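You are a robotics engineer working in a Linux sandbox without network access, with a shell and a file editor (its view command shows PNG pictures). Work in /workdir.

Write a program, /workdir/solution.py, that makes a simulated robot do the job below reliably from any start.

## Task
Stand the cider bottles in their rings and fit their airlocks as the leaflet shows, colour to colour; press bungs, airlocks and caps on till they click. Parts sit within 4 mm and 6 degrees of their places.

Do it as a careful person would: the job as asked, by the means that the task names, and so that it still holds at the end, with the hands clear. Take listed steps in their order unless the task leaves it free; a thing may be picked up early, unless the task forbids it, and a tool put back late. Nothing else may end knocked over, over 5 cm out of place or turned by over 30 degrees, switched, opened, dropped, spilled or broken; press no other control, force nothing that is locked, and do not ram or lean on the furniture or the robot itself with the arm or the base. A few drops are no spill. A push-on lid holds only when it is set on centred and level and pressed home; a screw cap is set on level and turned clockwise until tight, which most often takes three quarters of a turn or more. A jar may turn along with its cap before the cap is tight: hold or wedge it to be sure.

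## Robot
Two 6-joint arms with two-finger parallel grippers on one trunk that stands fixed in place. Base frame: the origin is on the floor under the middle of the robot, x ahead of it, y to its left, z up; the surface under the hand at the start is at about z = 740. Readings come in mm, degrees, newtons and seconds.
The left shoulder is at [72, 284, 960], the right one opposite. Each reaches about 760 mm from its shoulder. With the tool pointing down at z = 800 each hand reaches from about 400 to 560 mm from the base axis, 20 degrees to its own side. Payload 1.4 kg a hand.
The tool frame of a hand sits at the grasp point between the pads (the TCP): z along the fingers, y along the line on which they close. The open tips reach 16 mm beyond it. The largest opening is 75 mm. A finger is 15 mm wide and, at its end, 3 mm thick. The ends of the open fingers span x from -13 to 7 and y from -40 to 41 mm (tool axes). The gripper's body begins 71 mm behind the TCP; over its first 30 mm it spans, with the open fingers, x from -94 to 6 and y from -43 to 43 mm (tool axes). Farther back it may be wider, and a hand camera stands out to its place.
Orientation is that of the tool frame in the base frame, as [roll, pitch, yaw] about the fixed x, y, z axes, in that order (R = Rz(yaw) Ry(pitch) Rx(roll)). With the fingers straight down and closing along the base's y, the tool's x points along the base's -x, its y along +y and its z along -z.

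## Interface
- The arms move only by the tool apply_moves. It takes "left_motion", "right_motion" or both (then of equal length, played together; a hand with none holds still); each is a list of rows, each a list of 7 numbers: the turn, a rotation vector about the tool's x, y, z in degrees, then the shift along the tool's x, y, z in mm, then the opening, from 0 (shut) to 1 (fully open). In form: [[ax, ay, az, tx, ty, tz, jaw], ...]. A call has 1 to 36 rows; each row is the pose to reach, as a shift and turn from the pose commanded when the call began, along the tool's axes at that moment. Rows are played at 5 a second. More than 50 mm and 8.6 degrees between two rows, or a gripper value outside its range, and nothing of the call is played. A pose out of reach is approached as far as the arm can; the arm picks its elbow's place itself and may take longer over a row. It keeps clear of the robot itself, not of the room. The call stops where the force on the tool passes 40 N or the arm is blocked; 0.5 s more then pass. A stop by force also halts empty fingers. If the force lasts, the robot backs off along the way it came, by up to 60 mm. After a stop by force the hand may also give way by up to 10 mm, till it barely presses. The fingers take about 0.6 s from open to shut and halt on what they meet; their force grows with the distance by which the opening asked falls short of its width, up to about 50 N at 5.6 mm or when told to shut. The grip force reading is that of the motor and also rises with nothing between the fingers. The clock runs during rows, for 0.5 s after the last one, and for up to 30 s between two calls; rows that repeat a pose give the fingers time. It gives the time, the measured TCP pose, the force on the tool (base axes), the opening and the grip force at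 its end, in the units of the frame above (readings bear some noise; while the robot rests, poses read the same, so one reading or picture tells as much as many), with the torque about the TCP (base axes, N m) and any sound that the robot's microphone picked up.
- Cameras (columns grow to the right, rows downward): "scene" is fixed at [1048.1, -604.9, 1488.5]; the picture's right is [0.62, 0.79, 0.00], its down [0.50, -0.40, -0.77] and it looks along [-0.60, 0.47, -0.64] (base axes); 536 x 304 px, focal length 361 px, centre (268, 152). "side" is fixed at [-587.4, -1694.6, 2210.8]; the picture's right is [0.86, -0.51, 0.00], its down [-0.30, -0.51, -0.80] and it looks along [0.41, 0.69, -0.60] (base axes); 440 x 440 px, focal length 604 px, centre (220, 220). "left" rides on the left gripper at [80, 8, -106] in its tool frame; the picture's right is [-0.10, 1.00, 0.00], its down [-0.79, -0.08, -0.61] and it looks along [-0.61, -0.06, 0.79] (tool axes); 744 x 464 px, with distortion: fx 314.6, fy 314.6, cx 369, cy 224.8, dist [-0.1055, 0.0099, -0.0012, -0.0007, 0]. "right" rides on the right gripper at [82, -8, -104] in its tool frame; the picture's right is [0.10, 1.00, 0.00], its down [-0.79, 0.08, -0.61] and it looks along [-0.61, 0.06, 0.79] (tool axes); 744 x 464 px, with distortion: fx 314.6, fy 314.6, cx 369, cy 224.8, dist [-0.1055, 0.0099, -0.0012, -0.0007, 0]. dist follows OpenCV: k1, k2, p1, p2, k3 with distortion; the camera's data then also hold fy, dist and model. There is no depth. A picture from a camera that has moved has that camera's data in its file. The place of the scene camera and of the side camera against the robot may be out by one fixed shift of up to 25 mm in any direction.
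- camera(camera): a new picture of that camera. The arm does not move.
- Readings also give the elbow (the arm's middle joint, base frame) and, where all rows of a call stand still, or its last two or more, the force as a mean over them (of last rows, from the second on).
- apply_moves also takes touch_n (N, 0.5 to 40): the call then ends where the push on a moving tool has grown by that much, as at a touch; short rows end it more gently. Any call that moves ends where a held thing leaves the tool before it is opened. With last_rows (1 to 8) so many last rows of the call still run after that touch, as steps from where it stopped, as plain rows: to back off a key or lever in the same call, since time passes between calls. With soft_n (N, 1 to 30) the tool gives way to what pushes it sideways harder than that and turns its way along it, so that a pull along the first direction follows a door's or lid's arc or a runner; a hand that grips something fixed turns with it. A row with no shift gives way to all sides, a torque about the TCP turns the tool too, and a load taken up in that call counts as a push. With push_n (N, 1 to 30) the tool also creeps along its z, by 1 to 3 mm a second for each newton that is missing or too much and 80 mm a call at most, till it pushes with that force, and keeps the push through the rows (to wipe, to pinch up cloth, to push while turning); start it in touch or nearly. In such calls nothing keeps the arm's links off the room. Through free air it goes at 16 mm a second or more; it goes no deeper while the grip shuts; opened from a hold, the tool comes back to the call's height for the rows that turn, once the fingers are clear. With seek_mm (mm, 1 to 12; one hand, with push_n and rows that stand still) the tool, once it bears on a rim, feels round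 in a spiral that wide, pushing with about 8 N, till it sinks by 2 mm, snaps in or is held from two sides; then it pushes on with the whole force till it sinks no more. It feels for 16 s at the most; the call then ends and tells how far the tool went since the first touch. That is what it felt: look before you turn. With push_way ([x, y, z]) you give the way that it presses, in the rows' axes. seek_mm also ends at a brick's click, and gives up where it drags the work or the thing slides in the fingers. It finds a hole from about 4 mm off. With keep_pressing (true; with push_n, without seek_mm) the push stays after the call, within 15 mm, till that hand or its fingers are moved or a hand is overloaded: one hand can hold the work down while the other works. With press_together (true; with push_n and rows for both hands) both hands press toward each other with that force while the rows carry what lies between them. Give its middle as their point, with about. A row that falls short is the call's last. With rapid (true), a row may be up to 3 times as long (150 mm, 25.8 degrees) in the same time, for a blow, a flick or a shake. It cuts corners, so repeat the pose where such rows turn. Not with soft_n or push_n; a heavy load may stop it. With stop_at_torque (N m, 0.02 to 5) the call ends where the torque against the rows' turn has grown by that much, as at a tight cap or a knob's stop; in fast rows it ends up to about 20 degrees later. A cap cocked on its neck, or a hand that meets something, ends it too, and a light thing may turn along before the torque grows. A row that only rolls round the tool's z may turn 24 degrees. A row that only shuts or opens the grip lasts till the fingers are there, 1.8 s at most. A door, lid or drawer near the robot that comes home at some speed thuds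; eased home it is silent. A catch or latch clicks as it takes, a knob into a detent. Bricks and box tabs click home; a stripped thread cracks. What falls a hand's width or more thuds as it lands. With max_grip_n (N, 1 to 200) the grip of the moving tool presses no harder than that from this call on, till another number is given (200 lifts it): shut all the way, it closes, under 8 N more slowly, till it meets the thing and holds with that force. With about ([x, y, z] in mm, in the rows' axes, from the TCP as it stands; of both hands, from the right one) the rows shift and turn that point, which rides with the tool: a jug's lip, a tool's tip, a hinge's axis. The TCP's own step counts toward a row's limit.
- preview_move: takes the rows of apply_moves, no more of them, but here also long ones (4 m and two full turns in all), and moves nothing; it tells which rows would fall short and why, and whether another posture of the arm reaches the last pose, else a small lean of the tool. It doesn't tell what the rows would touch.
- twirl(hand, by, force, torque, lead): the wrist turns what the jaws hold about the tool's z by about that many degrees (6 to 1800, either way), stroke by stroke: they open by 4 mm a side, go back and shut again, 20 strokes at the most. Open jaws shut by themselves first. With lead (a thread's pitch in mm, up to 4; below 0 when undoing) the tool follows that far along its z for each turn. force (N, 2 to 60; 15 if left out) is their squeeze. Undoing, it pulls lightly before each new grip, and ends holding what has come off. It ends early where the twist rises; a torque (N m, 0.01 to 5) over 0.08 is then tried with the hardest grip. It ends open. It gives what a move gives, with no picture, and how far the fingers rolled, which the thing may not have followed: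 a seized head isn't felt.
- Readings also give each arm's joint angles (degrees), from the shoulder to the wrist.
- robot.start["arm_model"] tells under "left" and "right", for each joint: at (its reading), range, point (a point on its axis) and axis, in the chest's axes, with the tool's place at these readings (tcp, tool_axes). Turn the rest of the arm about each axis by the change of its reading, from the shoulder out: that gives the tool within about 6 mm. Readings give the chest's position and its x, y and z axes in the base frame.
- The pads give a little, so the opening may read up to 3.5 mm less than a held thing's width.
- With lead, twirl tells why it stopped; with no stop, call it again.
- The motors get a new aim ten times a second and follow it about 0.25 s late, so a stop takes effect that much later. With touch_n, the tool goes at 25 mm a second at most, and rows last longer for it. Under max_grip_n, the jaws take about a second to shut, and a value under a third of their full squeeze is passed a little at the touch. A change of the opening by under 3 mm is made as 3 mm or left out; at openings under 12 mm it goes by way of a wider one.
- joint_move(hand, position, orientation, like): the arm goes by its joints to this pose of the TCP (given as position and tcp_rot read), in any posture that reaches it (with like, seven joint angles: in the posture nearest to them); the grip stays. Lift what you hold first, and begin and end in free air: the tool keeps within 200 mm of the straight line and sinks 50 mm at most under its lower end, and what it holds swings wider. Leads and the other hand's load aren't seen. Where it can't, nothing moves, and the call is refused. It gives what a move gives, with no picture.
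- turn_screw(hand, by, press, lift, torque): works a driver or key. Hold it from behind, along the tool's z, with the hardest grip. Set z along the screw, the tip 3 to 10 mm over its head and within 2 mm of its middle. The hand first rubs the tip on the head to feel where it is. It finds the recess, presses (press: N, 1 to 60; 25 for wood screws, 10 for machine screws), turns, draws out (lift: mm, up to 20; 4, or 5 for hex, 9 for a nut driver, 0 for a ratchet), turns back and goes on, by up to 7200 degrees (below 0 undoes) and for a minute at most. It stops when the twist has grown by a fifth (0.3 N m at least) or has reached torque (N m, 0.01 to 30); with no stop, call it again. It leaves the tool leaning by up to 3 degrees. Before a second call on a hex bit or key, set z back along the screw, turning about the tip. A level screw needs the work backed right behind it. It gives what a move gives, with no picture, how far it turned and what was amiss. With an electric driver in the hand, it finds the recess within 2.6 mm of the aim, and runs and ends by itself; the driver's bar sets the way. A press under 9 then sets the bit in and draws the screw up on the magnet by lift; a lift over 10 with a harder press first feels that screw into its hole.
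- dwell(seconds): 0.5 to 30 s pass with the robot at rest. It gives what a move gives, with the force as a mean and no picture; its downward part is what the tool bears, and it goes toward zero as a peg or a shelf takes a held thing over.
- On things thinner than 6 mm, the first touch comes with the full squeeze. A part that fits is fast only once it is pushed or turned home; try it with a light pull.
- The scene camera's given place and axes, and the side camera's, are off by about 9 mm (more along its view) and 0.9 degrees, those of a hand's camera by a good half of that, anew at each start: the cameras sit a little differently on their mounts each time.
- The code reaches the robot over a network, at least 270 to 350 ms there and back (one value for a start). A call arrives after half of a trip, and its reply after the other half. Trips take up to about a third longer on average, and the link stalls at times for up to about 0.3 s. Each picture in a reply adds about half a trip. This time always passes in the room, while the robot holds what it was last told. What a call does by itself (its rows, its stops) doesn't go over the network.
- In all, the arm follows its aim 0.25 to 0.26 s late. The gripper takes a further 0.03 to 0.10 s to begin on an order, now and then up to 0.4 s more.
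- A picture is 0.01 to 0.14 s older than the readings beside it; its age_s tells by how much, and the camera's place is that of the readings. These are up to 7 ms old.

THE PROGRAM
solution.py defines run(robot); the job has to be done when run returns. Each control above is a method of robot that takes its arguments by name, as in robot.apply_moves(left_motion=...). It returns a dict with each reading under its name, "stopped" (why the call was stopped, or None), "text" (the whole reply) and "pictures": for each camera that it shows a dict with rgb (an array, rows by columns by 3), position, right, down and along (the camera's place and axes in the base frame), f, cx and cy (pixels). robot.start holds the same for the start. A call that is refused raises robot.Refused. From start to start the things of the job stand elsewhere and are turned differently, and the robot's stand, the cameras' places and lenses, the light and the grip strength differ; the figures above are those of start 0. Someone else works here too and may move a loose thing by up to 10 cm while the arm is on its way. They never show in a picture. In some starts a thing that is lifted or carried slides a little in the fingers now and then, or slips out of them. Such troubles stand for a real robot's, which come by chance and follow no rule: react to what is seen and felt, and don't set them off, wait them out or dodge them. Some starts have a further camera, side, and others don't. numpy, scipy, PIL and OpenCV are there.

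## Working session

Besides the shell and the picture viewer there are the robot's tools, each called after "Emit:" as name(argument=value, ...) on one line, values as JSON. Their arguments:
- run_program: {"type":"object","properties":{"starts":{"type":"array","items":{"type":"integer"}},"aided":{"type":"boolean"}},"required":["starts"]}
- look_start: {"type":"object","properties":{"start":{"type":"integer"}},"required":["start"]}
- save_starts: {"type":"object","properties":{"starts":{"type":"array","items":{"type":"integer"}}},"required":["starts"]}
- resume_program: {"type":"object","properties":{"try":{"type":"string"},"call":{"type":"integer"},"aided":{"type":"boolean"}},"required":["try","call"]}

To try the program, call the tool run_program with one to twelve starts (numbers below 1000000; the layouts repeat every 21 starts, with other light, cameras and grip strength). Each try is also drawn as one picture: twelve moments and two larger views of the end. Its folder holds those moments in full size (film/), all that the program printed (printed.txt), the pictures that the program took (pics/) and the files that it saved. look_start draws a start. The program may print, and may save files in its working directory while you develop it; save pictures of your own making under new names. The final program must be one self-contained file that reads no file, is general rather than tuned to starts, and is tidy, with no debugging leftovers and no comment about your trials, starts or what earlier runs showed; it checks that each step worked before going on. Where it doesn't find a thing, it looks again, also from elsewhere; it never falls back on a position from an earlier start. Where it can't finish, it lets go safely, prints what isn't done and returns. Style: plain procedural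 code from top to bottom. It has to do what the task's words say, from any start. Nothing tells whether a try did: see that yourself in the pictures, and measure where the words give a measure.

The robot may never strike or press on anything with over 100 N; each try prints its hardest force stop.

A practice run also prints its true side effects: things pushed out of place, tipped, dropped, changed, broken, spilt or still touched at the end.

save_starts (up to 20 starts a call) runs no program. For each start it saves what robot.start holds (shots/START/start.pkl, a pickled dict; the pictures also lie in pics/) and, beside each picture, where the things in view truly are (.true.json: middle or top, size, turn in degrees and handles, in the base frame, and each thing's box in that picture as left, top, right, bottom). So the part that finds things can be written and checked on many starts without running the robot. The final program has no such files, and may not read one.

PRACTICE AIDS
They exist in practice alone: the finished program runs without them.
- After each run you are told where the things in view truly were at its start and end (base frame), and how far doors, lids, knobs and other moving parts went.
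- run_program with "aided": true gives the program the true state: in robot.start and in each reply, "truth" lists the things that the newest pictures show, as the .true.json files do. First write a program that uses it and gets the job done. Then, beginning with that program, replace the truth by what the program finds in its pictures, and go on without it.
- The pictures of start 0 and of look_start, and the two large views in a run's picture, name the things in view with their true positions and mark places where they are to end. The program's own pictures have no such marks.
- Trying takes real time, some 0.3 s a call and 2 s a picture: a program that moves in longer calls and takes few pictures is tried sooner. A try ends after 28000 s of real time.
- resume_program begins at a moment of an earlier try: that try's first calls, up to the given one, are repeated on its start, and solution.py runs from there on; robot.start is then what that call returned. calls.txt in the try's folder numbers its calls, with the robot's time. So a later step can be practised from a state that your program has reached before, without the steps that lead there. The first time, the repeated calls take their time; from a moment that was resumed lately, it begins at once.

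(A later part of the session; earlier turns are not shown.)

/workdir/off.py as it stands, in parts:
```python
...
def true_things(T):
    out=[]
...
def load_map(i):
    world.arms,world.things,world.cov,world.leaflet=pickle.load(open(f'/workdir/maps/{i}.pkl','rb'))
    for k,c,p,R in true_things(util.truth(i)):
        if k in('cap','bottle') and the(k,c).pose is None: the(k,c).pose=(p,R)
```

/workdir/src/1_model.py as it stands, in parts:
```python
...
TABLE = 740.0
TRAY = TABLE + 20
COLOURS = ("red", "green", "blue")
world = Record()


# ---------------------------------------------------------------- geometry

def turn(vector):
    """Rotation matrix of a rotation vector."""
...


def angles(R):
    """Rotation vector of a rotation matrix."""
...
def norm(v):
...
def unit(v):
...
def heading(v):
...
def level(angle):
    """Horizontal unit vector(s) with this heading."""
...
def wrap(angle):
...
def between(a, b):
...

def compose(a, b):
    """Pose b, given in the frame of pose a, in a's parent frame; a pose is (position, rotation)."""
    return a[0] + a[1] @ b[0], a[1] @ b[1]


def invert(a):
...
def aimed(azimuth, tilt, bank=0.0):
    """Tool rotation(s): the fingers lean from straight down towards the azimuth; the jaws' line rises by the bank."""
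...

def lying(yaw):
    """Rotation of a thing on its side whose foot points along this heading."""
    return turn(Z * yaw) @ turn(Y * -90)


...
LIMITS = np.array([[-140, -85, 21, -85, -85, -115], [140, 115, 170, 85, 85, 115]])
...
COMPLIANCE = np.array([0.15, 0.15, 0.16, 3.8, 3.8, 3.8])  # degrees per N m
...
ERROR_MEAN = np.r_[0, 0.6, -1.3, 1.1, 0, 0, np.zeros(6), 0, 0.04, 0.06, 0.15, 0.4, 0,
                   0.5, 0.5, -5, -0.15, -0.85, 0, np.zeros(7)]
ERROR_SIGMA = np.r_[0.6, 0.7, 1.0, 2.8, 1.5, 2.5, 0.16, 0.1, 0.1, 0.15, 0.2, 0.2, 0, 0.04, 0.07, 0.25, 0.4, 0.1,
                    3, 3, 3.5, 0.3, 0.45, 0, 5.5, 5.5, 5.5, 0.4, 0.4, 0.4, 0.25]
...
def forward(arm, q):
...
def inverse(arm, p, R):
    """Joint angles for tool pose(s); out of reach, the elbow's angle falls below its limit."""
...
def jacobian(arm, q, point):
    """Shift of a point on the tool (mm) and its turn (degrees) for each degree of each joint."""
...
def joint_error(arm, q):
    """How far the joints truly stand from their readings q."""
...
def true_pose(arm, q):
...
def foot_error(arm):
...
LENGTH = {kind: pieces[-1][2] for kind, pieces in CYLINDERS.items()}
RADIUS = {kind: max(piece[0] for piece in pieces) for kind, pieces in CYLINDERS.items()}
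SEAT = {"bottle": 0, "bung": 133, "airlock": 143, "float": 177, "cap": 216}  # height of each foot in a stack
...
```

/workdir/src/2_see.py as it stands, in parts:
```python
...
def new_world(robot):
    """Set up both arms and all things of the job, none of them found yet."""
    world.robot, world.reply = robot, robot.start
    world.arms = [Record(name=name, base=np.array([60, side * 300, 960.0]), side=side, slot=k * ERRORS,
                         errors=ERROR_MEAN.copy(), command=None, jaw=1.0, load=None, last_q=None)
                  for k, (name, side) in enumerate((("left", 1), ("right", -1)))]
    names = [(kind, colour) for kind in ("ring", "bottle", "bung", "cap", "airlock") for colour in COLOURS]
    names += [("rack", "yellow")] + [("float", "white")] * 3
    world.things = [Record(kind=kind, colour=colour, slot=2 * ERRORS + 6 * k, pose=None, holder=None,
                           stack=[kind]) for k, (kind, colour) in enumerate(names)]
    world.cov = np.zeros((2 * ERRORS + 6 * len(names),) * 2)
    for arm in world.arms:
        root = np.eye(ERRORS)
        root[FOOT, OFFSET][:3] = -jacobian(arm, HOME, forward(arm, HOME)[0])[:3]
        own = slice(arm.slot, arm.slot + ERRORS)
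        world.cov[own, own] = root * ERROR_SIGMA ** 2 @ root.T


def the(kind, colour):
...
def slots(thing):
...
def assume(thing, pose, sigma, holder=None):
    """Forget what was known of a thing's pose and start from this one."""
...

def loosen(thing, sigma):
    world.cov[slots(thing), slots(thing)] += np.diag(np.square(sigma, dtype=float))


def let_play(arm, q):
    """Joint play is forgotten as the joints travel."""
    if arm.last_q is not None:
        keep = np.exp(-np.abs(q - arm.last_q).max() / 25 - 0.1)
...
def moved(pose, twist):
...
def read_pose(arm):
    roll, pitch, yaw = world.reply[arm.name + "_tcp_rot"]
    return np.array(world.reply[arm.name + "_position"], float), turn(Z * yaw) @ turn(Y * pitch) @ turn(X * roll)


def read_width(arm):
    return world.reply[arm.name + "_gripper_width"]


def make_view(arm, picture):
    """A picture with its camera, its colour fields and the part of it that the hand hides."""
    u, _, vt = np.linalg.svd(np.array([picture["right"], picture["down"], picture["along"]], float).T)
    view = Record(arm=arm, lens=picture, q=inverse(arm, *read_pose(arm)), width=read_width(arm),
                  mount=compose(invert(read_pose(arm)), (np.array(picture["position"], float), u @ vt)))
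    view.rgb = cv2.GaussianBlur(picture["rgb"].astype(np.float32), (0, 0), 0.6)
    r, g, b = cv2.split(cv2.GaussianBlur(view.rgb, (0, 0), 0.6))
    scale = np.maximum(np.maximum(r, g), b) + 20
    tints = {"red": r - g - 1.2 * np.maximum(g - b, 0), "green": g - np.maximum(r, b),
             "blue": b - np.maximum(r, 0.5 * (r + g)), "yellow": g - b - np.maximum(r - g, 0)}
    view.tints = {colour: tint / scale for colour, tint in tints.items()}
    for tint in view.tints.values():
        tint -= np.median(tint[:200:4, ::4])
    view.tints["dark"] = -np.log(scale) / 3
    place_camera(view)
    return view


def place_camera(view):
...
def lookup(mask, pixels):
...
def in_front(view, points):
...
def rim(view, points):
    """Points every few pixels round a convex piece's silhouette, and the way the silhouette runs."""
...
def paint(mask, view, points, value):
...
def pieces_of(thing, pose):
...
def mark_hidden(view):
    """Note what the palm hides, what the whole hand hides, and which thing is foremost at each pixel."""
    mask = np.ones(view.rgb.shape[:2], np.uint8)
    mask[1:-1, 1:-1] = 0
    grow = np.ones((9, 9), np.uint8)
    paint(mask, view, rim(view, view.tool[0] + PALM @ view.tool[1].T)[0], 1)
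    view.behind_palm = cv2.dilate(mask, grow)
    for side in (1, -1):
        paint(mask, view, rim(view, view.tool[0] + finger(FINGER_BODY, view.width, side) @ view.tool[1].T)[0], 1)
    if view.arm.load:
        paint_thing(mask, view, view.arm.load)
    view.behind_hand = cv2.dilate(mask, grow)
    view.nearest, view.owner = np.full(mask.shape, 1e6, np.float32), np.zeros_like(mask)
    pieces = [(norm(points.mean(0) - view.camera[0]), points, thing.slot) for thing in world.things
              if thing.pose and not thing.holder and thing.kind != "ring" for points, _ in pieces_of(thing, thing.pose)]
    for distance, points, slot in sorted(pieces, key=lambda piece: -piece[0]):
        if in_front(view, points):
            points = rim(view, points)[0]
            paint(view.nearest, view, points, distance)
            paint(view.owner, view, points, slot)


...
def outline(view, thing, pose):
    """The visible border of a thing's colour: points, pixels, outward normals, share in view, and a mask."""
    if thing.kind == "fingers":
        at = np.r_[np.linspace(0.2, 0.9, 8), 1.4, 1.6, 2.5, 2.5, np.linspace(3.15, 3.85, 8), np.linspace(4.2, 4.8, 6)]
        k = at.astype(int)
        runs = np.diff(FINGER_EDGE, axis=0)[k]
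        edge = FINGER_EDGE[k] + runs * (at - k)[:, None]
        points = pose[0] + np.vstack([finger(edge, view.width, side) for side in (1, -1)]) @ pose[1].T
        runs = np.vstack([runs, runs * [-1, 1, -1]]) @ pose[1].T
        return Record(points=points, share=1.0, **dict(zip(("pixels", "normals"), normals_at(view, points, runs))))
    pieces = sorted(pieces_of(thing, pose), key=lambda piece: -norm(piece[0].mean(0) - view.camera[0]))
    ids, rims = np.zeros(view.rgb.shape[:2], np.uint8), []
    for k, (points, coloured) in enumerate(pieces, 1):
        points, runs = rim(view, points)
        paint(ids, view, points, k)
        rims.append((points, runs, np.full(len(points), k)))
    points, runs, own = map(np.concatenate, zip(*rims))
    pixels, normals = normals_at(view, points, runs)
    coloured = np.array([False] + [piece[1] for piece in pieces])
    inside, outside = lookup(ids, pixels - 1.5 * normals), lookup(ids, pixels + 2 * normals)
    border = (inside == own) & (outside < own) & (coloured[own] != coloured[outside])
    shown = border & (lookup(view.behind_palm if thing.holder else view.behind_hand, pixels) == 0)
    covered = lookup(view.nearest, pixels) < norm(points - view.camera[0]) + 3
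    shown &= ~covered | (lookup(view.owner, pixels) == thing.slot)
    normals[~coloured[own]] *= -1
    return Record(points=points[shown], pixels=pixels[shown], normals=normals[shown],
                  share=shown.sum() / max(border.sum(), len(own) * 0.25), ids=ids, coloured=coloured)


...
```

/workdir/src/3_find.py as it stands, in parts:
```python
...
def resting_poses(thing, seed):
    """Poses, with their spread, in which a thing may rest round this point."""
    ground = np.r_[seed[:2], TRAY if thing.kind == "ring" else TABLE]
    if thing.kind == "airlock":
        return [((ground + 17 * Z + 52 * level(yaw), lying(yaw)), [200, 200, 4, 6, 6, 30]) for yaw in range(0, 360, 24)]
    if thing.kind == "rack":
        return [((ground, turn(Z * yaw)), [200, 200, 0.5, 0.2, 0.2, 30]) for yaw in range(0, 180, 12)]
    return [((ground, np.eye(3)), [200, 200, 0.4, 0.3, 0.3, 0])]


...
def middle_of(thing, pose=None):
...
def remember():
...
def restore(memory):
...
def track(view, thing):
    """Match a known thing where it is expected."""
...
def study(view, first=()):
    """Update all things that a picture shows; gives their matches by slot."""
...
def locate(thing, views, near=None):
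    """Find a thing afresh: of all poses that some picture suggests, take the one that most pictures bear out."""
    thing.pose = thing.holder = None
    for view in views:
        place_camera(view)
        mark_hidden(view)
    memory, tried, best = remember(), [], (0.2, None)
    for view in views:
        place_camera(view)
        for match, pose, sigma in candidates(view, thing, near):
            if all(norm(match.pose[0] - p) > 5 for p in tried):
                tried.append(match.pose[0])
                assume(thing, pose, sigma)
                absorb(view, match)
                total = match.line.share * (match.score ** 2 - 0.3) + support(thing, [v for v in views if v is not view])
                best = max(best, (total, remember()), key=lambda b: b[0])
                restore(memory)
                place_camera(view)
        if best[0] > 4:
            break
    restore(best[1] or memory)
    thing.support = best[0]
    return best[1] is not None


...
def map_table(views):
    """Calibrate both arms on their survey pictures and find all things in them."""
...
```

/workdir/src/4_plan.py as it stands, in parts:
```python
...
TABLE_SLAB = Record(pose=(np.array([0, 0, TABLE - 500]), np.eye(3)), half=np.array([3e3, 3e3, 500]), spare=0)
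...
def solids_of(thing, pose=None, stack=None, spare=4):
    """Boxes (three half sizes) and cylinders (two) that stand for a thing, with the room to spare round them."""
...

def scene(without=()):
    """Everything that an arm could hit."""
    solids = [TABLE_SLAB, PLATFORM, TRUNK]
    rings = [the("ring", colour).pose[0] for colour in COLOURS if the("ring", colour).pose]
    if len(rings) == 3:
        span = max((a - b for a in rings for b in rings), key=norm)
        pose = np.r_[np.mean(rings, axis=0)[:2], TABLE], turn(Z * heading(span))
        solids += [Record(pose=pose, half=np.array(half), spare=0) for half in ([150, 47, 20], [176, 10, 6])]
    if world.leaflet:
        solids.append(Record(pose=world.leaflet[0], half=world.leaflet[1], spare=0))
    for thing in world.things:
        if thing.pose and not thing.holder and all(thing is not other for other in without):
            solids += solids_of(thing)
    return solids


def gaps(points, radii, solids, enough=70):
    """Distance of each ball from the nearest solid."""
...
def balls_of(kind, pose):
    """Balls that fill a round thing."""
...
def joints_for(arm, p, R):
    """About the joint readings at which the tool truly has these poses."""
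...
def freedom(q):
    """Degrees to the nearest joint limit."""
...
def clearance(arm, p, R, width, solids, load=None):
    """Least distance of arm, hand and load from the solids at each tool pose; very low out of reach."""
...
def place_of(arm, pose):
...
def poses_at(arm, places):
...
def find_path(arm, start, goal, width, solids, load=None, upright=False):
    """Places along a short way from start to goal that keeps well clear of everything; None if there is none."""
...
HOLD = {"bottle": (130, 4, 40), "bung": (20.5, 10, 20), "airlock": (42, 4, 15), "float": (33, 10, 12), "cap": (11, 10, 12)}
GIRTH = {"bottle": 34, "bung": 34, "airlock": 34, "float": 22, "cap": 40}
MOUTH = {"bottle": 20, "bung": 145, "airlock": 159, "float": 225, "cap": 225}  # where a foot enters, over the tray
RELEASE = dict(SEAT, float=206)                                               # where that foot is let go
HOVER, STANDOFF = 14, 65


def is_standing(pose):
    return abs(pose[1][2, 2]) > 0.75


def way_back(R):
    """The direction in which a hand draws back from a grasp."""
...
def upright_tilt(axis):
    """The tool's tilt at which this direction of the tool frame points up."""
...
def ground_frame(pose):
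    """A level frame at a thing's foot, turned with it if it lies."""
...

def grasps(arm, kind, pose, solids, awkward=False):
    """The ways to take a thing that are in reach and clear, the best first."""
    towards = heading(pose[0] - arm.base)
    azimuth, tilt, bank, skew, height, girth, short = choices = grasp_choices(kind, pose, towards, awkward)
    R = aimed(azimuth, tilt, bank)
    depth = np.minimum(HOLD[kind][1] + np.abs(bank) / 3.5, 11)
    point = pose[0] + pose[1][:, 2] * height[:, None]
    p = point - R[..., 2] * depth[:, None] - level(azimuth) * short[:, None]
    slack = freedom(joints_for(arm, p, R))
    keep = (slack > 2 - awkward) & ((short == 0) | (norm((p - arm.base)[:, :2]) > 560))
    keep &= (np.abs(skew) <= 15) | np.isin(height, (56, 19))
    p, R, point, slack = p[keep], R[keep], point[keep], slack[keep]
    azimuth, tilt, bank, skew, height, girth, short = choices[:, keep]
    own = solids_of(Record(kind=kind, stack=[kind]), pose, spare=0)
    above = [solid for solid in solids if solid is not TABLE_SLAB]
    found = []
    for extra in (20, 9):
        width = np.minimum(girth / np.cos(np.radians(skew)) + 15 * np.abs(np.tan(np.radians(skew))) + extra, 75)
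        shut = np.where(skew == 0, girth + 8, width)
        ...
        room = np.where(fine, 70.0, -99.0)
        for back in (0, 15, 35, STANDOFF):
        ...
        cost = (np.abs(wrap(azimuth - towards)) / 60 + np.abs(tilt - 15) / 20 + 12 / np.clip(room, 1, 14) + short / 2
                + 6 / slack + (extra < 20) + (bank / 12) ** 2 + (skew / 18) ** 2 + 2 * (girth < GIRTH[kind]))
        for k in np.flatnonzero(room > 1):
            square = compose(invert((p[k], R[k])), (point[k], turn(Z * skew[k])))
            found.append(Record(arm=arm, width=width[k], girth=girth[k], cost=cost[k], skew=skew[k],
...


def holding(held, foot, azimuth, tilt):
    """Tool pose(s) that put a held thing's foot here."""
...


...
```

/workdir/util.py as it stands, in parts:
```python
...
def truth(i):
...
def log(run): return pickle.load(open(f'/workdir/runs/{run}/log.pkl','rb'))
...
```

```bash
cd /workdir && python - <<'EOF'
s=open('src/2_see.py').read()
def sub(a,b):
    global s
    assert s.count(a)==1,(a,s.count(a)); s=s.replace(a,b)
sub('''errors=ERROR_MEAN.copy(), command=None, jaw=1.0, load=None, last_q=None)''','''errors=ERROR_MEAN.copy(), last_q=None, trim=np.zeros(6), jaw=1.0, load=None, burden=0.0,
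                         parked=False)''')
sub('''    world.robot, world.reply = robot, robot.start
''','''    world.robot, world.reply, world.clicks, world.leaflet = robot, robot.start, 0, None
''')
sub('''                           stack=[kind]) for k''','''                           stack=[kind], seat=None, fitted=False, failures=0) for k''')
sub('''        world.cov[own, own] = root * ERROR_SIGMA ** 2 @ root.T
''','''        world.cov[own, own] = root * ERROR_SIGMA ** 2 @ root.T
        arm.command = read_joints(arm)
''')
sub('''def loosen(thing, sigma):
    world.cov[slots(thing), slots(thing)] += np.diag(np.square(sigma, dtype=float))
''','''def loosen(thing, sigma):
    """Allow that a thing has shifted and turned: about the TCP if held, about its middle if it lies."""
    root = np.eye(6)
    if thing.holder or not is_standing(thing.pose):
        root[:3, 3:] = np.radians(np.cross(np.eye(3), thing.pose[0] - (0 if thing.holder else middle_of(thing))).T)
    world.cov[slots(thing), slots(thing)] += root * np.square(sigma, dtype=float) @ root.T
''')
sub('''def read_width(arm):''','''def read_joints(arm):
    return inverse(arm, *read_pose(arm))


def read_width(arm):''')
sub("q=inverse(arm, *read_pose(arm)), width","q=read_joints(arm), width")
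sub('''    view.nearest, view.owner = np.full(mask.shape, 1e6, np.float32), np.zeros_like(mask)
    pieces = [(norm(points.mean(0) - view.camera[0]), points, thing.slot) for thing in world.things
              if thing.pose and not thing.holder and thing.kind != "ring" for points, _ in pieces_of(thing, thing.pose)]
    for distance, points, slot in sorted(pieces, key=lambda piece: -piece[0]):
        if in_front(view, points):
            points = rim(view, points)[0]
            paint(view.nearest, view, points, distance)
            paint(view.owner, view, points, slot)
''','''    view.nearest, view.owner, view.hue = np.full(mask.shape, 1e6, np.float32), np.zeros_like(mask), np.zeros_like(mask)
    pieces = [(1e6 if thing.kind == "ring" else norm(points.mean(0) - view.camera[0]), points, coloured, thing)
              for thing in world.things if thing.pose and not thing.holder
              for points, coloured in pieces_of(thing, thing.pose)]
    for distance, points, coloured, thing in sorted(pieces, key=lambda piece: -piece[0]):
        if in_front(view, points):
            points = rim(view, points)[0]
            paint(view.nearest, view, points, distance)
            paint(view.owner, view, points, thing.slot)
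            paint(view.hue, view, points, coloured * HUES.index(thing.colour))
''')
sub('''    normals[~coloured[own]] *= -1
''','''    normals[~coloured[own]] *= -1
    beside = pixels + 2.5 * normals
    shown &= (lookup(view.hue, beside) != HUES.index(thing.colour)) | (lookup(view.owner, beside) == thing.slot)
''')
sub("and which thing is foremost at each pixel","and the foremost thing and colour at each pixel")
open('src/2_see.py','w').write(s)
s=open('src/1_model.py').read()
sub('''COLOURS = ("red", "green", "blue")
''','''COLOURS = ("red", "green", "blue")
HUES = (None, *COLOURS, "yellow", "white")
STEPS = ("bottle", "bung", "airlock", "float", "cap")
''')
sub('''# ---------------------------------------------------------------- geometry
''','''class Setback(Exception):
    """A step did not work; the message says how."""


# ---------------------------------------------------------------- geometry
''')
sub('''def lying(yaw):''','''def is_standing(pose):
    return abs(pose[1][2, 2]) > 0.75


def lying(yaw):''')
open('src/1_model.py','w').write(s)
s=open('src/3_find.py').read()
sub("    thing.support = best[0]\n","")
sub("(ground + 17 * Z + 52 * level(yaw), lying(yaw)), [200, 200, 4, 6, 6, 30])","(ground + 17 * Z + 52 * level(yaw), lying(yaw)), [200, 200, 3, 6, 6, 30])")
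open('src/3_find.py','w').write(s)
s=open('src/4_plan.py').read()
sub('''def is_standing(pose):
    return abs(pose[1][2, 2]) > 0.75


''','')
s=s[:s.index('def holding(')]
s+='''def holding(held, foot, R):
    """Tool pose(s) that put a held thing's foot here."""
    return foot - R @ held[0], R


def fitting(arm, kind, held, base, solids):
    """The best (cost, tool rotation) with which to fit a held thing to the stack at base; None if there is none."""
    tilt = upright_tilt(held[1][:, 2])
    if not -10 < tilt < 84:
        return None
    swing = np.arange(-60, 61, 10.0)
    azimuth = heading(base - arm.base) + swing
    low, R = holding(held, base + Z * RELEASE[kind], aimed(azimuth, tilt))
    high = low + Z * (MOUTH[kind] + HOVER + 4 - RELEASE[kind])
    room = np.minimum(clearance(arm, low, R, GIRTH[kind] + 20, solids),
                      clearance(arm, high - 30 * level(azimuth), R, GIRTH[kind], solids, balls_of(kind, held)))
    slack = freedom(joints_for(arm, high, R))
    cost = np.abs(swing) / 40 + 20 / np.clip(room, 1, 25) + 10 / np.maximum(slack, 1) + abs(tilt - 20) / 25
    cost[(room < 4) | (slack < 4)] = np.inf
    return (cost.min(), R[cost.argmin()]) if np.isfinite(cost.min()) else None


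def direct_plan(thing, pose, base, here, there):
    """The best grasp with which one hand can both take a thing and fit it, among these solids here and there."""
    best = None
    for arm in world.arms:
        fits = {}
        for grasp in grasps(arm, thing, pose, here) if norm((base - arm.base)[:2]) < 640 else []:
            key = round(upright_tilt(grasp.held[1][:, 2]))
            if grasp.cost > (best.cost if best else EASY):
                break
            if key not in fits:
                fits[key] = fitting(arm, thing.kind, grasp.held, base, there)
            if fits[key] and (best is None or grasp.cost + fits[key][0] < best.cost):
                best = Record(grasp=grasp, cost=grasp.cost + fits[key][0])
    return best


def any_grasp(thing, solids):
    """The best grasp of either hand, an awkward one if need be."""
    found = []
    for awkward in (False, True):
        found += [grasp for arm in world.arms for grasp in grasps(arm, thing, thing.pose, solids, awkward)[:1]]
        if any(grasp.cost < EASY for grasp in found):
            break
    return min(found, key=lambda grasp: grasp.cost, default=None)


def pressing(kind, base, solids, handy):
    """The arm, tool pose and opening with which best to press a part home."""
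    height, width = PRESS[kind]
    swing, tilt = (a.ravel() for a in np.meshgrid(np.arange(-40, 41, 10.0), np.arange(4, 45, 2.0)))
    options = []
    for arm in world.arms:
        R = aimed(heading(base - arm.base) + swing, tilt)
        p = base + Z * (SEAT[kind] + height) - R @ ([0, 0, 4] if kind == "airlock" else [4, 0, 14.6])
        slack = freedom(joints_for(arm, p + Z * PRESS_GAP[kind], R))
        room = clearance(arm, p, R, width, solids)
        cost = np.abs(swing) / 20 + tilt / 10 + 20 / np.clip(room, 1, 25) + 8 / np.maximum(slack, 1) + (arm is not handy)
        options += [(cost[k], arm, (p[k], R[k])) for k in np.flatnonzero((room > 4) & (slack > 4))]
    if not options:
        raise Setback("no room to press it")
    return min(options, key=lambda option: option[0])[1:] + (width,)


def free_spots(solids):
    """Points on the table, between where things stood at first, and the room round each."""
    points = np.array([[x, y, TABLE] for x in range(-100, 640, 25) for y in range(-700, 701, 25)])
    inside = [cv2.pointPolygonTest(world.table, (x, y), True) for x, y, _ in points]
    room = gaps(points + 20 * Z, 0, [solid for solid in solids if solid is not TABLE_SLAB], 120)
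    keep = (np.array(inside) > 15) & (room > 55)
    return points[keep], room[keep]


def resting_place(arm, thing, base, later, keep_clear=None):
    """Where to put a held thing down so that it is easy to fit: its pose and the tool's rotation."""
    here = scene()
    spots, room = free_spots(here + later)
    upright = upright_tilt(thing.pose[1][:, 2])
    fitter = min(world.arms, key=lambda other: norm(base - other.base))
    tries = []
    for turned in (0, 90, -90):
        tilt = wrap(upright + turned)
        if abs(tilt) > 57 or (thing.kind, bool(turned)) in (("airlock", False), ("bottle", True)):
            continue
        k, swing = (a.ravel() for a in np.meshgrid(np.arange(len(spots)), np.arange(-100, 101, 20.0)))
        azimuth = heading(spots[k] - arm.base) + swing
        R = aimed(azimuth, tilt)
        axis = level(azimuth) * np.sign(turned) + Z * (not turned)
        foot = spots[k] + (Z * RADIUS[thing.kind] - axis * LENGTH[thing.kind] / 2) * bool(turned)
        outward = spots[k] - fitter.base
        cost = (np.abs(swing) / 80 + 150 / room[k] + np.abs(norm(outward[:, :2]) - 350) / 60
                + 1.5 * bool(turned) * (1 + np.maximum(0.3 - (axis * unit(outward)).sum(1), 0) * 2)
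                + 8 / np.clip(freedom(joints_for(arm, *holding(thing.pose, foot, R))), 0.1, 20))
        if keep_clear:
            cost += 9 * (norm((spots[k] - middle_of(keep_clear))[:, :2]) < 230)
        order = np.argsort(cost)[:600]
        p = holding(thing.pose, foot[order], R[order])[0]
        fine = clearance(arm, p, R[order], GIRTH[thing.kind] + 20, [TABLE_SLAB]) > 0
        for lift in (25, 60):
            fine &= clearance(arm, p + Z * lift, R[order], GIRTH[thing.kind] + 20, here) > 18
        tries += [(cost[j], (foot[j], aligning(Z, axis[j])), R[j]) for j in order[fine][:60:4]]
    if not tries:
        raise Setback("no free place to put it down")
    rated = []
    for cost, pose, R in sorted(tries, key=lambda t: t[0]):
        plan = direct_plan(thing, pose, base, here + later, later)
        rated.append((cost / 2 + (plan.cost if plan else 50), pose, R))
        if sum(rating[0] < 50 for rating in rated) >= 4:
            break
    return min(rated, key=lambda rating: rating[0])[1:]
'''
sub('''HOVER, STANDOFF = 14, 65
''','''PRESS = {"bung": (26, 19), "airlock": (60, 54), "cap": (14, 22)}                # height pressed at, and the opening
PRESS_GAP = {"bung": 18, "airlock": 42, "cap": 18}                            # where the hand looks first, above that
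HOVER, STANDOFF, EASY = 14, 65, 8
''')
sub("def grasps(arm, kind, pose, solids, awkward=False):","def grasps(arm, thing, pose, solids, awkward=False):")
sub('''    towards = heading(pose[0] - arm.base)
    azimuth, tilt, bank''','''    kind, towards = thing.kind, heading(pose[0] - arm.base)
    azimuth, tilt, bank''')
sub("own = solids_of(Record(kind=kind, stack=[kind]), pose, spare=0)","own = solids_of(thing, pose, spare=0)")
sub(''' + 2 * (girth < GIRTH[kind]))
''',''' + 2 * (girth < GIRTH[kind]))
        cost += np.random.default_rng(thing.failures).uniform(-1, 1, len(cost)) * min(thing.failures, 3) / 2
''')
sub('''def scene(without=()):''','''def scene(*without):''')
open('src/4_plan.py','w').write(s)
s=open('src/1_model.py').read()
sub('''def compose(a, b):''','''def aligning(a, b):
    """The least rotation that takes direction a to direction b."""
    return turn(unit(np.cross(a, b)) * between(a, b))


def compose(a, b):''')
open('src/1_model.py','w').write(s)
EOF
cat > src/5_move.py <<'EOF'


# ---------------------------------------------------------------- moving

def ask(control, **arguments):
    """Call one of the robot's controls, keeping its readings and counting the clicks heard."""
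    world.reply = control(**arguments)
    world.clicks += "snap" in str(world.reply.get("heard"))


def tool_pose(arm):
    return true_pose(arm, read_joints(arm))


def readings_for(arm, pose):
    q = inverse(arm, *compose(invert(foot_error(arm)), pose))
    return q - joint_error(arm, q)


def bearing(arm, q, point):
    """How far the soft joints must be commanded beyond q to push down with 1 N at this point."""
    return -COMPLIANCE * np.degrees(jacobian(arm, q, point)[2]) / 1000


def command_for(arm, pose):
    q = readings_for(arm, pose)
    return q + arm.trim - arm.burden * bearing(arm, q, pose[0])


def play(arm, commands, **options):
    """Send joint commands as rows; a stop of the call is a setback."""
    rows, last = [], arm.command
    for q in np.clip(commands, LIMITS[0] + 0.3, LIMITS[1] - 0.3):
        p, R = compose(invert(forward(arm, last)), forward(arm, q))
        count = int(max(norm(p) / 44, norm(angles(R)) / 7.6)) + 1
        rows += [last + (q - last) * (k + 1) / count for k in range(count)]
        last = q
    for k in range(0, len(rows), 36):
        origin = invert(forward(arm, arm.command))
        steps = [compose(origin, forward(arm, q)) for q in rows[k:k + 36]]
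        motion = [[*angles(R).tolist(), *p.tolist(), arm.jaw] for p, R in steps]
        ask(world.robot.apply_moves, **{arm.name + "_motion": motion}, **options)
        arm.command, arm.parked = rows[k:k + 36][-1], False
        if world.reply["stopped"]:
            arm.trim = np.zeros(6)
            arm.command = command_for(arm, tool_pose(arm))
            raise Setback(world.reply["stopped"])


def eased(count):
    return (1 - np.cos(np.pi * np.arange(1, count + 1) / count)) / 2


def glide(arm, pose, step=10):
    """Go straight to a true pose, so many mm a row."""
    start = tool_pose(arm)
    twist = np.r_[pose[0] - start[0], angles(pose[1] @ start[1].T)]
    count = int(max(norm(twist[:3]) / step, norm(twist[3:]) / 4)) + 2
    play(arm, [command_for(arm, moved(start, twist * share)) for share in eased(count)])


def settle(arm, pose, tolerance=0.8):
    """Work off what the soft joints fall short of a true pose."""
    for _ in range(4):
        if norm(tool_pose(arm)[0] - pose[0]) < tolerance:
            break
        arm.trim = np.clip(arm.trim + 0.8 * (readings_for(arm, pose) - read_joints(arm)), -4, 4)
        play(arm, [command_for(arm, pose)] * 2)


def travel(arm, pose, *ignored):
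    """Go to a true pose round all that is in the way, the other arm having made room."""
    for other in world.arms:
        if other is not arm and not other.parked and not other.load:
            park(other)
    load = arm.load and balls_of(arm.load.kind, arm.load.pose)
    path = find_path(arm, place_of(arm, tool_pose(arm)), place_of(arm, pose), read_width(arm), scene(*ignored), load,
                     upright=arm.burden > 0)
    if path is None:
        raise Setback("no free way")
    follow(arm, path)


def follow(arm, path):
    for a, b in zip(path, path[1:]):
        p, R = poses_at(arm, np.linspace(a, b, 10))
        rows = max(norm(np.diff(p, axis=0)).sum() / 24, sum(norm(angles(A.T @ B)) for A, B in zip(R, R[1:])) / 4.5)
        places = a + eased(int(rows * (1.4 if arm.burden else 1)) + 3)[:, None] * (b - a)
        play(arm, [command_for(arm, pose) for pose in zip(*poses_at(arm, places))])


def own_side(arm, yaw, distance, height, swing, tilt):
    """A place whose angles count outward from the robot's middle."""
    return np.array([arm.side * yaw, distance, height, arm.side * swing, tilt, 0.0])


def park(arm):
    """Take an arm up and out of the way."""
    start, goal = place_of(arm, tool_pose(arm)), own_side(arm, 35, 250, 1100, 0, 20)
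    path = find_path(arm, start, goal, read_width(arm), scene())
    follow(arm, [start, start + [0, -20, 60, 0, 0, 0], goal] if path is None else path)
    arm.parked = True


def set_jaws(arm, width, **options):
    arm.jaw = float(np.clip(width / 75, 0, 1))
    play(arm, [arm.command] * 3, **options)


# ---------------------------------------------------------------- looking

# Places from which a hand surveys the table: heading, distance, height, swing and tilt.
SURVEY = [(45, 260, 1040, 0, 7), (0, 260, 1040, 0, 7), (-45, 280, 1040, 0, 8), (-40, 420, 1060, 0, 23),
          (-10, 420, 1060, 0, 23), (22, 400, 1060, 0, 21), (0, 380, 1040, -50, 24), (-20, 380, 1040, 50, 24)]
MORE_SURVEY = [(85, 280, 1040, 0, 8), (55, 420, 1060, 0, 23), (70, 400, 1060, 50, 24), (-20, 200, 1060, 0, 0)]


def snapshot(arm):
    ask(world.robot.camera, camera=arm.name)
    return make_view(arm, world.reply["pictures"][arm.name])


def views_from(arm, places):
    views = []
    for place in places:
        travel(arm, poses_at(arm, own_side(arm, *place)))
        views.append(snapshot(arm))
    return views


def survey():
    """Map the table with both hand cameras."""
    views = []
    for arm in sorted(world.arms, key=lambda arm: arm.side * read_pose(arm)[0][1]):
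        views.append(snapshot(arm))
        park(arm)
    for arm in world.arms:
        views += views_from(arm, SURVEY)
    map_table(views)
    for arm in world.arms:
        missing = [thing for thing in world.things if not thing.pose]
        if missing:
            more = views_from(arm, MORE_SURVEY)
            for view in more:
                study(view)
            for thing in missing:
                locate(thing, more + views)
    feet = [middle_of(thing)[:2] for thing in world.things if thing.pose]
    world.table = cv2.convexHull(np.array(feet, np.float32))


def search(thing):
    """Look for a thing from one place after another, nearest first to where it was last seen."""
    last = thing.last_seen
    stations = [(arm, place) for arm in world.arms for place in SURVEY + MORE_SURVEY]
    stations.sort(key=lambda s: norm(poses_at(s[0], own_side(s[0], *s[1]) + [0, 90, 0, 0, 0, 0])[0] - last))
    views = []
    for arm, place in stations:
        views += views_from(arm, [place])
        study(views[-1])
        if len(views) % 2 == 0 and locate(thing, views[::-1]):
            return
    raise Setback("not found")


def forget(thing):
    if thing.pose:
        thing.last_seen = tool_pose(thing.holder)[0] if thing.holder else middle_of(thing)
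    thing.pose = thing.holder = thing.seat = None


def look(arm, *wanted):
    """Take a picture and follow all things in it, also those that have moved; gives the wanted ones that it shows."""
    view = snapshot(arm)
    seen = study(view)
    for thing in world.things:
        if thing.pose and thing.holder in (None, arm) and thing.slot not in seen:
            memory, loose = remember(), not (thing.holder or thing.seat or thing.kind == "ring")
            if any(thing is other for other in wanted):
                loosen(thing, [6, 1.5, 6, 5, 15, 5] if thing.holder else
                       [6, 6, 0, 0, 0, 0] if is_standing(thing.pose) else [6, 6, 2, 4, 4, 15])
                seen[thing.slot] = track(view, thing)
            if not seen.get(thing.slot):
                restore(memory)
                if loose and outline(view, thing, thing.pose).share > 0.6 and not locate(thing, [view], middle_of(thing)):
                    restore(memory)
                place_camera(view)
                mark_hidden(view)
    return [thing for thing in wanted if seen.get(thing.slot)]
EOF
cat > src/6_job.py <<'EOF'


# ---------------------------------------------------------------- taking and putting down

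def pick(thing, grasp):
    """Take a thing up, checking by eye that it is still there and by touch that it is held."""
    arm = grasp.arm
    planned = goal = compose(ground_frame(thing.pose), grasp.tool)
    arm.jaw = grasp.width / 75
    travel(arm, (goal[0] + STANDOFF * way_back(goal[1]), goal[1]))
    for back in (22, 0):
        loosen(thing, [1, 1, 0, 0, 0, 0])
        seen = look(arm, thing)
        if not seen and norm(compose(ground_frame(thing.pose), grasp.tool)[0] - planned[0]) < 10:
            forget(thing)
            raise Setback("it is not where it was")
        goal = compose(ground_frame(thing.pose), grasp.tool)
        if norm(goal[0] - planned[0]) > 10 or norm(angles(goal[1].T @ planned[1])) > 10:
            raise Setback("it has moved")
        glide(arm, (goal[0] + back * way_back(goal[1]), goal[1]))
    settle(arm, goal)
    miss = compose(invert(tool_pose(arm)), goal)[0]
    if norm(miss) > 5:
        raise Setback("the fingers did not get round it")
    set_jaws(arm, 0, max_grip_n=HOLD[thing.kind][2])
    if abs(read_width(arm) - grasp.girth + 1) > 6:
        set_jaws(arm, grasp.width)
        raise Setback("the fingers missed it")
    assume(thing, (grasp.held[0] + miss * [1, 0, 1], grasp.held[1]), [2, 1, 2, 2, 4, 2], arm)
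    arm.load, arm.burden, thing.seat = thing, BOTTLE_WEIGHT * (thing.kind == "bottle"), None
    glide(arm, (goal[0] + 35 * Z, goal[1]), 6)
    check_load(arm)


def check_load(arm):
    if read_width(arm) < 6:
        raise Setback("it slipped from the fingers")
    loosen(arm.load, [0.7, 0.1, 0.7, 0.3, 1, 0.3])


def carrying(arm, foot, axis, R):
    """The tool pose, turned about as R, at which the held thing has this foot and axis."""
    return holding(arm.load.pose, foot, aligning(R @ arm.load.pose[1][:, 2], axis) @ R)


def let_go(arm, sigma):
    """Open the fingers where the held thing is and draw back."""
    thing, (p, R) = arm.load, tool_pose(arm)
    assume(thing, compose((p, R), thing.pose), sigma)
    if arm.burden:
        arm.burden, arm.trim = 0.0, np.zeros(6)
        glide(arm, (p, R))
    arm.load = None
    set_jaws(arm, read_width(arm) + 20)
    glide(arm, (p + 30 * way_back(R), R))


def lower(arm, foot, axis, R):
    """Lower the held thing gently; gives how far above this point its foot has come to rest."""
    glide(arm, carrying(arm, foot - 3 * Z, axis, R), 3)
    return (compose(tool_pose(arm), arm.load.pose)[0] - foot)[2]


def put_down(arm, keep_clear=None):
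    """Put the held thing on the table where it is easy to take again."""
    thing = arm.load
    if not look(arm, thing):
        check_load(arm)
    (foot, attitude), R = resting_place(arm, thing, next_base(thing), future(thing.kind, thing), keep_clear)
    travel(arm, carrying(arm, foot + 25 * Z, attitude[:, 2], R))
    check_load(arm)
    look(arm, thing)
    above = carrying(arm, foot + 6 * Z, attitude[:, 2], R)
    glide(arm, above)
    settle(arm, above, 1.5)
    lower(arm, foot, attitude[:, 2], R)
    let_go(arm, [1] * 6)
    assume(thing, (foot, attitude), [3, 3, 0.4, 0.3, 0.3, 0] if is_standing((foot, attitude)) else [4, 4, 1, 2, 2, 5])


def relay(thing, keep_clear=None, depth=0):
    """Bring a thing to a handy place, first taking away what is in the way."""
    grasp = any_grasp(thing, scene(thing))
    if grasp:
        pick(thing, grasp)
        return put_down(grasp.arm, keep_clear)
    others = sorted((other for other in loose_things() if other is not thing and other.pose),
                    key=lambda other: norm(middle_of(other) - middle_of(thing)))[:7]
    if depth > 1 or not any_grasp(thing, scene(thing, *others)):
        raise Setback("no hand can get at it")
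    for other in others[::-1]:
        rest = [kept for kept in others if kept is not other]
        if any_grasp(thing, scene(thing, *rest)):
            others = rest
    relay(min(others, key=lambda other: any_grasp(other, scene(other)) is None), thing, depth + 1)


# ---------------------------------------------------------------- fitting

def loose_things():
    return [thing for thing in world.things if thing.kind in STEPS and not thing.seat]


def seat_for(thing):
    """The ring or bottle on which a part belongs."""
    if thing.kind == "float":
        return next(the("bottle", colour) for colour in COLOURS if "float" not in the("bottle", colour).stack)
    return the("ring" if thing.kind == "bottle" else "bottle", thing.colour)


def next_base(thing):
    return the("ring", seat_for(thing).colour).pose[0]


def future(kind, thing):
    """The solids that a part of this kind may have to keep clear of when its turn comes."""
    solids = scene(*[other for other in world.things if other.kind in STEPS])
    for colour in COLOURS:
        stack = STEPS[:STEPS.index(kind) + (colour != seat_for(thing).colour)]
        solids += solids_of(the("bottle", colour), the("ring", colour).pose, stack) if stack else []
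    return solids


def insert(arm, seat):
    """Set the held part on its seat, aiming by eye and trying afresh where it lands on the rim."""
    thing = arm.load
    kind = thing.kind
    look(arm, thing)
    way = fitting(arm, kind, thing.pose, seat.pose[0], scene())
    if way is None:
        return put_down(arm)
    R, (base, attitude) = way[1], seat.pose
    back = level(heading(R[:, 1]) - 90)
    travel(arm, carrying(arm, base + Z * (MOUTH[kind] + HOVER) - 30 * back, Z, R))
    check_load(arm)
    loosen(seat, [0.7, 0.7, 0, 0, 0, 0])
    look(arm, thing, seat)
    for dodge in (0 * X, 0 * X, 2 * back, -2 * back, 2 * np.cross(Z, back), -2 * np.cross(Z, back)):
        for _ in range(3):
            over = carrying(arm, on_axis(seat, MOUTH[kind] + HOVER) + dodge, Z, R)
            glide(arm, over)
            settle(arm, over, 1.5)
            check_load(arm)
            seen = look(arm, thing, seat)
            if norm(carrying(arm, on_axis(seat, MOUTH[kind] + HOVER) + dodge, Z, R)[0] - over[0]) < 3:
                break
        if not any(other is thing for other in seen):
            raise Setback("the held part is not seen")
        close = carrying(arm, on_axis(seat, MOUTH[kind] + 4) + dodge, Z, R)
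        glide(arm, close, 4)
        settle(arm, close, 0.6)
        if lower(arm, on_axis(seat, RELEASE[kind]) + dodge, Z, R) < (MOUTH[kind] - RELEASE[kind]) / 2:
            let_go(arm, [1] * 6)
            thing.seat = seat
            assume(thing, (on_axis(seat, SEAT[kind]), np.eye(3)), [1.5, 1.5, 1, *[LEAN[kind]] * 2, 0])
            return
    raise Setback("it does not go in")


def on_axis(seat, height):
    return seat.pose[0] + seat.pose[1][:, 2] * height


def push_until_click(arm, lever):
    """Push down ever harder at this point of the tool, holding it steady sideways, then ease off."""
    clicks, start, (p, R) = world.clicks, arm.command, read_pose(arm)
    point = p + R @ lever
    J = jacobian(arm, read_joints(arm), point)
    push, steer = bearing(arm, read_joints(arm), point), np.zeros(6)
    for force in np.arange(3, 43, 3):
        play(arm, [start + push * (force - 1.5) + steer, start + push * force + steer])
        if world.clicks > clicks:
            break
        now = read_pose(arm)
        drift = np.r_[(point - now[0] - now[1] @ lever) * [1, 1, 0], angles(R @ now[1].T) / 2]
        steer += 0.7 * np.linalg.lstsq(J, drift, rcond=None)[0]
    play(arm, [start + (arm.command - start) * share for share in np.linspace(0.9, 0, 8)])
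    return world.clicks > clicks


def press(thing, handy):
    """Press a part that sits on its stack till it clicks."""
    kind, bottle = thing.kind, thing.seat
    arm, (p, R), width = pressing(kind, bottle.pose[0], scene(thing, bottle), handy)
    offset = p - bottle.pose[0] - Z * SEAT[kind]
    arm.jaw = width / 75
    travel(arm, (p + Z * PRESS_GAP[kind], R))
    if not any(other is thing for other in look(arm, thing, bottle)):
        forget(thing)
        raise Setback("it does not sit on its bottle")
    lean = aligning(Z, thing.pose[1][:, 2])
    goal = compose((thing.pose[0], lean), (offset + Z * 4 * (kind != "airlock"), R))
    glide(arm, goal, 6)
    settle(arm, goal)
    if kind == "airlock":
        set_jaws(arm, 0, max_grip_n=35)
    glide(arm, (on_axis(bottle, SEAT[kind]) + offset, R), 2)
    clicked = push_until_click(arm, R.T @ (Z * PRESS[kind][0] - offset))
    if kind == "airlock":
        set_jaws(arm, width)
    glide(arm, (p + Z * PRESS_GAP[kind], R))
    loosen(bottle, [0.7, 0.7, 0, 0, 0, 0])
    if not clicked:
        raise Setback("no click")


def confirm(thing, arm):
    """Make sure that a part which has been set on its seat is home, and count it to its stack."""
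    if thing.kind in PRESS:
        press(thing, arm)
    elif thing.kind == "bottle":
        if not look(arm, thing) or norm((thing.pose[0] - thing.seat.pose[0])[:2]) > 4:
            forget(thing)
            raise Setback("it does not stand in its ring")
    if thing.kind != "bottle":
        thing.seat.stack.append(thing.kind)
        thing.pose = None
    thing.fitted = True


# ---------------------------------------------------------------- the job

def endangered():
    """A loose part that no hand could get at once the bottles and their fittings stand in its way."""
    for thing in loose_things():
        if thing.pose and not any_grasp(thing, future(thing.kind, thing)):
            return thing


def advance(thing):
    """Take the next step with this part."""
    if thing.seat:
        return confirm(thing, min(world.arms, key=lambda arm: arm.parked))
    if thing.holder:
        return insert(thing.holder, seat_for(thing))
    if not thing.pose:
        return search(thing)
    plan = direct_plan(thing, thing.pose, seat_for(thing).pose[0], scene(thing), scene(thing))
    if plan:
        pick(thing, plan.grasp)
    else:
        relay(thing)


def recover():
    """After a setback, note what has left the fingers and lift the working hand clear."""
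    for arm in world.arms:
        if not arm.parked:
            if arm.load and read_width(arm) < 6:
                forget(arm.load)
                arm.load, arm.burden, arm.trim = None, 0.0, np.zeros(6)
            if not arm.load and arm.jaw == 0:
                set_jaws(arm, read_width(arm) + 20)
            p, R = tool_pose(arm)
            glide(arm, (p + 30 * way_back(R), R))


def attempt(step, thing):
    """Do a step with a thing; a setback counts against that thing."""
    try:
        step(thing)
    except (Setback, world.robot.Refused) as setback:
        print(f"{thing.colour} {thing.kind}: {setback}")
        thing.failures += 1
        try:
            recover()
        except (Setback, world.robot.Refused) as setback:
            print(f"drawing back: {setback}")


def next_part(kind):
    """The part of this kind to go on with: one that is under way, else the one farthest off."""
    parts = [thing for thing in world.things if thing.kind == kind and not thing.fitted]
    return min(parts, default=None, key=lambda thing: (
        not (thing.holder or thing.seat), thing.failures // 2, thing.pose is None,
        -min(norm((thing.pose[0] - arm.base)[:2]) for arm in world.arms) if thing.pose else 0))


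def do_step(kind):
    """Fit all three parts of one kind; tells whether that worked."""
    for _ in range(60):
        thing = next_part(kind)
        if thing is None or thing.failures > 8:
            return thing is None
        stray = [arm.load for arm in world.arms if arm.load and arm.load is not thing]
        risky = None if stray or thing.holder or thing.seat else endangered()
        if stray:
            attempt(lambda held: put_down(held.holder), stray[0])
        elif risky and risky.failures < 4:
            attempt(relay, risky)
        else:
            attempt(advance, thing)
    return False


def run(robot):
    new_world(robot)
    survey()
    for kind in STEPS:
        if not do_step(kind):
            break
    for arm in world.arms:
        if arm.load:
            attempt(lambda held: put_down(held.holder), arm.load)
        park(arm)
    undone = [f"{thing.colour} {thing.kind}" for thing in world.things if thing.kind in STEPS and not thing.fitted]
    print("Not fitted: " + ", ".join(undone) if undone else "All three bottles are fitted.")
EOF
sed -i 's/^HOVER, STANDOFF, EASY = 14, 65, 8/LEAN = {"bottle": 0.3, "bung": 1.5, "airlock": 3, "float": 1, "cap": 1.5}     # how far a part may lean when set on\nHOVER, STANDOFF, EASY, BOTTLE_WEIGHT = 14, 65, 8, 4.3/' src/4_plan.py
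sed -i 's/seat=None, fitted=False, failures=0) for k/seat=None, fitted=False, failures=0, last_seen=np.array([450, 0, TABLE]))\n                    for k/' src/2_see.py
cat > mock.py <<'EOF'
from off import *
import traceback
from scipy.spatial.transform import Rotation as Ro
class Refused(Exception): pass
def mock_run(i,verbose=False):
    global look,survey,search,play,any_grasp
    L=util.survey(i); rb=Record(start=dict(L[0]['r']),Refused=Refused); new_world(rb)
    arms,things,cov,leaf=pickle.load(open(f'/workdir/maps/{i}.pkl','rb'))
    stats=Record(calls=0,rows=0,pics=0,log=[],worst=99)
    def set_reply(arm,q):
        p,R=forward(arm,q); world.reply[arm.name+'_position']=p; world.reply[arm.name+'_tcp_rot']=Ro.from_matrix(R).as_euler('xyz',degrees=True); world.reply['stopped']=None
    def m_play(arm,commands,**o):
        c=np.array(commands); over=-freedom(c).min()
        if over>1 and not stats.pressing: stats.log.append(f'LIMIT{over:.0f}')
        q=np.clip(c[-1],LIMITS[0]+.3,LIMITS[1]-.3); arm.command=q; arm.parked=False; stats.calls+=1; stats.rows+=len(c)
        set_reply(arm,q+arm.burden*bearing(arm,q,forward(arm,q)[0]))
        world.reply[arm.name+'_gripper_width']=arm.jaw*75 if arm.jaw else stats.girth
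    stats.pressing=False; stats.girth=34
    def m_look(arm,*w): stats.pics+=1; return list(w)
    def m_survey():
        for a,b in zip(world.arms,arms): a.errors=b.errors
        for arm in world.arms: park(arm)
        for a,b in zip(world.things,things): a.pose=b.pose
        for k,c,p,R in true_things(util.truth(i)):
            if k in('cap','bottle') and the(k,c).pose is None: the(k,c).pose=(p,R)
        world.leaflet=leaf; world.table=cv2.convexHull(np.array([middle_of(t)[:2] for t in world.things],np.float32))
    def m_push(arm,lever): stats.calls+=8; stats.rows+=24; return True
    G=globals(); import off
    o_pick,o_put=ORIG['pick'],ORIG['put_down']
    def m_pick(t,g):
        stats.girth=g.girth; stats.log.append(f'{t.kind[:3]}-{t.colour[0]}:{g.arm.name[0]}{g.info[1]:.0f}'+(f'b{g.info[2]:.0f}s{g.info[3]:.0f}h{g.info[4]:.0f}' if g.info[2] or g.info[3] or g.girth==17 else '')+(f'(c{g.cost:.0f})' if g.cost>6 else '')); o_pick(t,g)
    def m_put(a,k=None): stats.log[-1]+='>'; o_put(a,k)
    def m_print(*a): stats.log.append('['+' '.join(map(str,a))+']')
    off.__dict__.update(play=m_play,look=m_look,survey=m_survey,push_until_click=m_push,pick=m_pick,put_down=m_put,print=m_print)
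    t0=time.time()
    try: off.run(rb)
    except Exception: traceback.print_exc()
    print(f'L{i}',' '.join(stats.log[:70]).replace('[All three bottles are fitted.]','OK'),f'| {stats.calls}c {stats.rows}r {stats.pics}p {time.time()-t0:.0f}s',flush=True)
ORIG=dict(pick=pick,put_down=put_down)
for i in map(int,sys.argv[1:]): mock_run(i)
EOF
python mock.py 0 1
```

```text
L0 bot-g:l54 bot-b:l54 [blue bottle: no free way] [blue bottle: no free way] [blue bottle: no free way] bot-r:r54 bun-b:r20 bun-g:r20 bun-r:r32 air-b:r24> [blue airlock: no free way]> [blue airlock: no free way]> [blue airlock: no free way] LIMIT8> [blue airlock: no free way] LIMIT8> [blue airlock: no free way] LIMIT8> [blue airlock: no free way] LIMIT8> [blue airlock: no free way] LIMIT8> [blue airlock: no free way] LIMIT8> [blue airlock: no free way] LIMIT8> [blue airlock: no free way] LIMIT8 [Not fitted: red cap, green cap, blue cap, red airlock, green airlock, blue airlock, white float, white float, white float] | 150c 971r 59p 85s
L1 LIMIT2 LIMIT3 [green bung: no hand can get at it] [green bung: no hand can get at it] [green bung: no hand can get at it] [green bung: no hand can get at it] bot-g:l54 bot-b:l54 [blue bottle: no free way] [blue bottle: no free way] bot-r:l54 bun-b:r40 bun-r:r46(c9)> bun-r:l20 LIMIT3 [green bung: no hand can get at it] [green bung: no hand can get at it] LIMIT8 [green bung: no hand can get at it] LIMIT8 [green bung: no hand can get at it] LIMIT6 [green bung: no hand can get at it] LIMIT6 LIMIT17 LIMIT15 [Not fitted: green bung, red cap, green cap, blue cap, red airlock, green airlock, blue airlock, white float, white float, white float] | 127c 783r 36p 24s
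```

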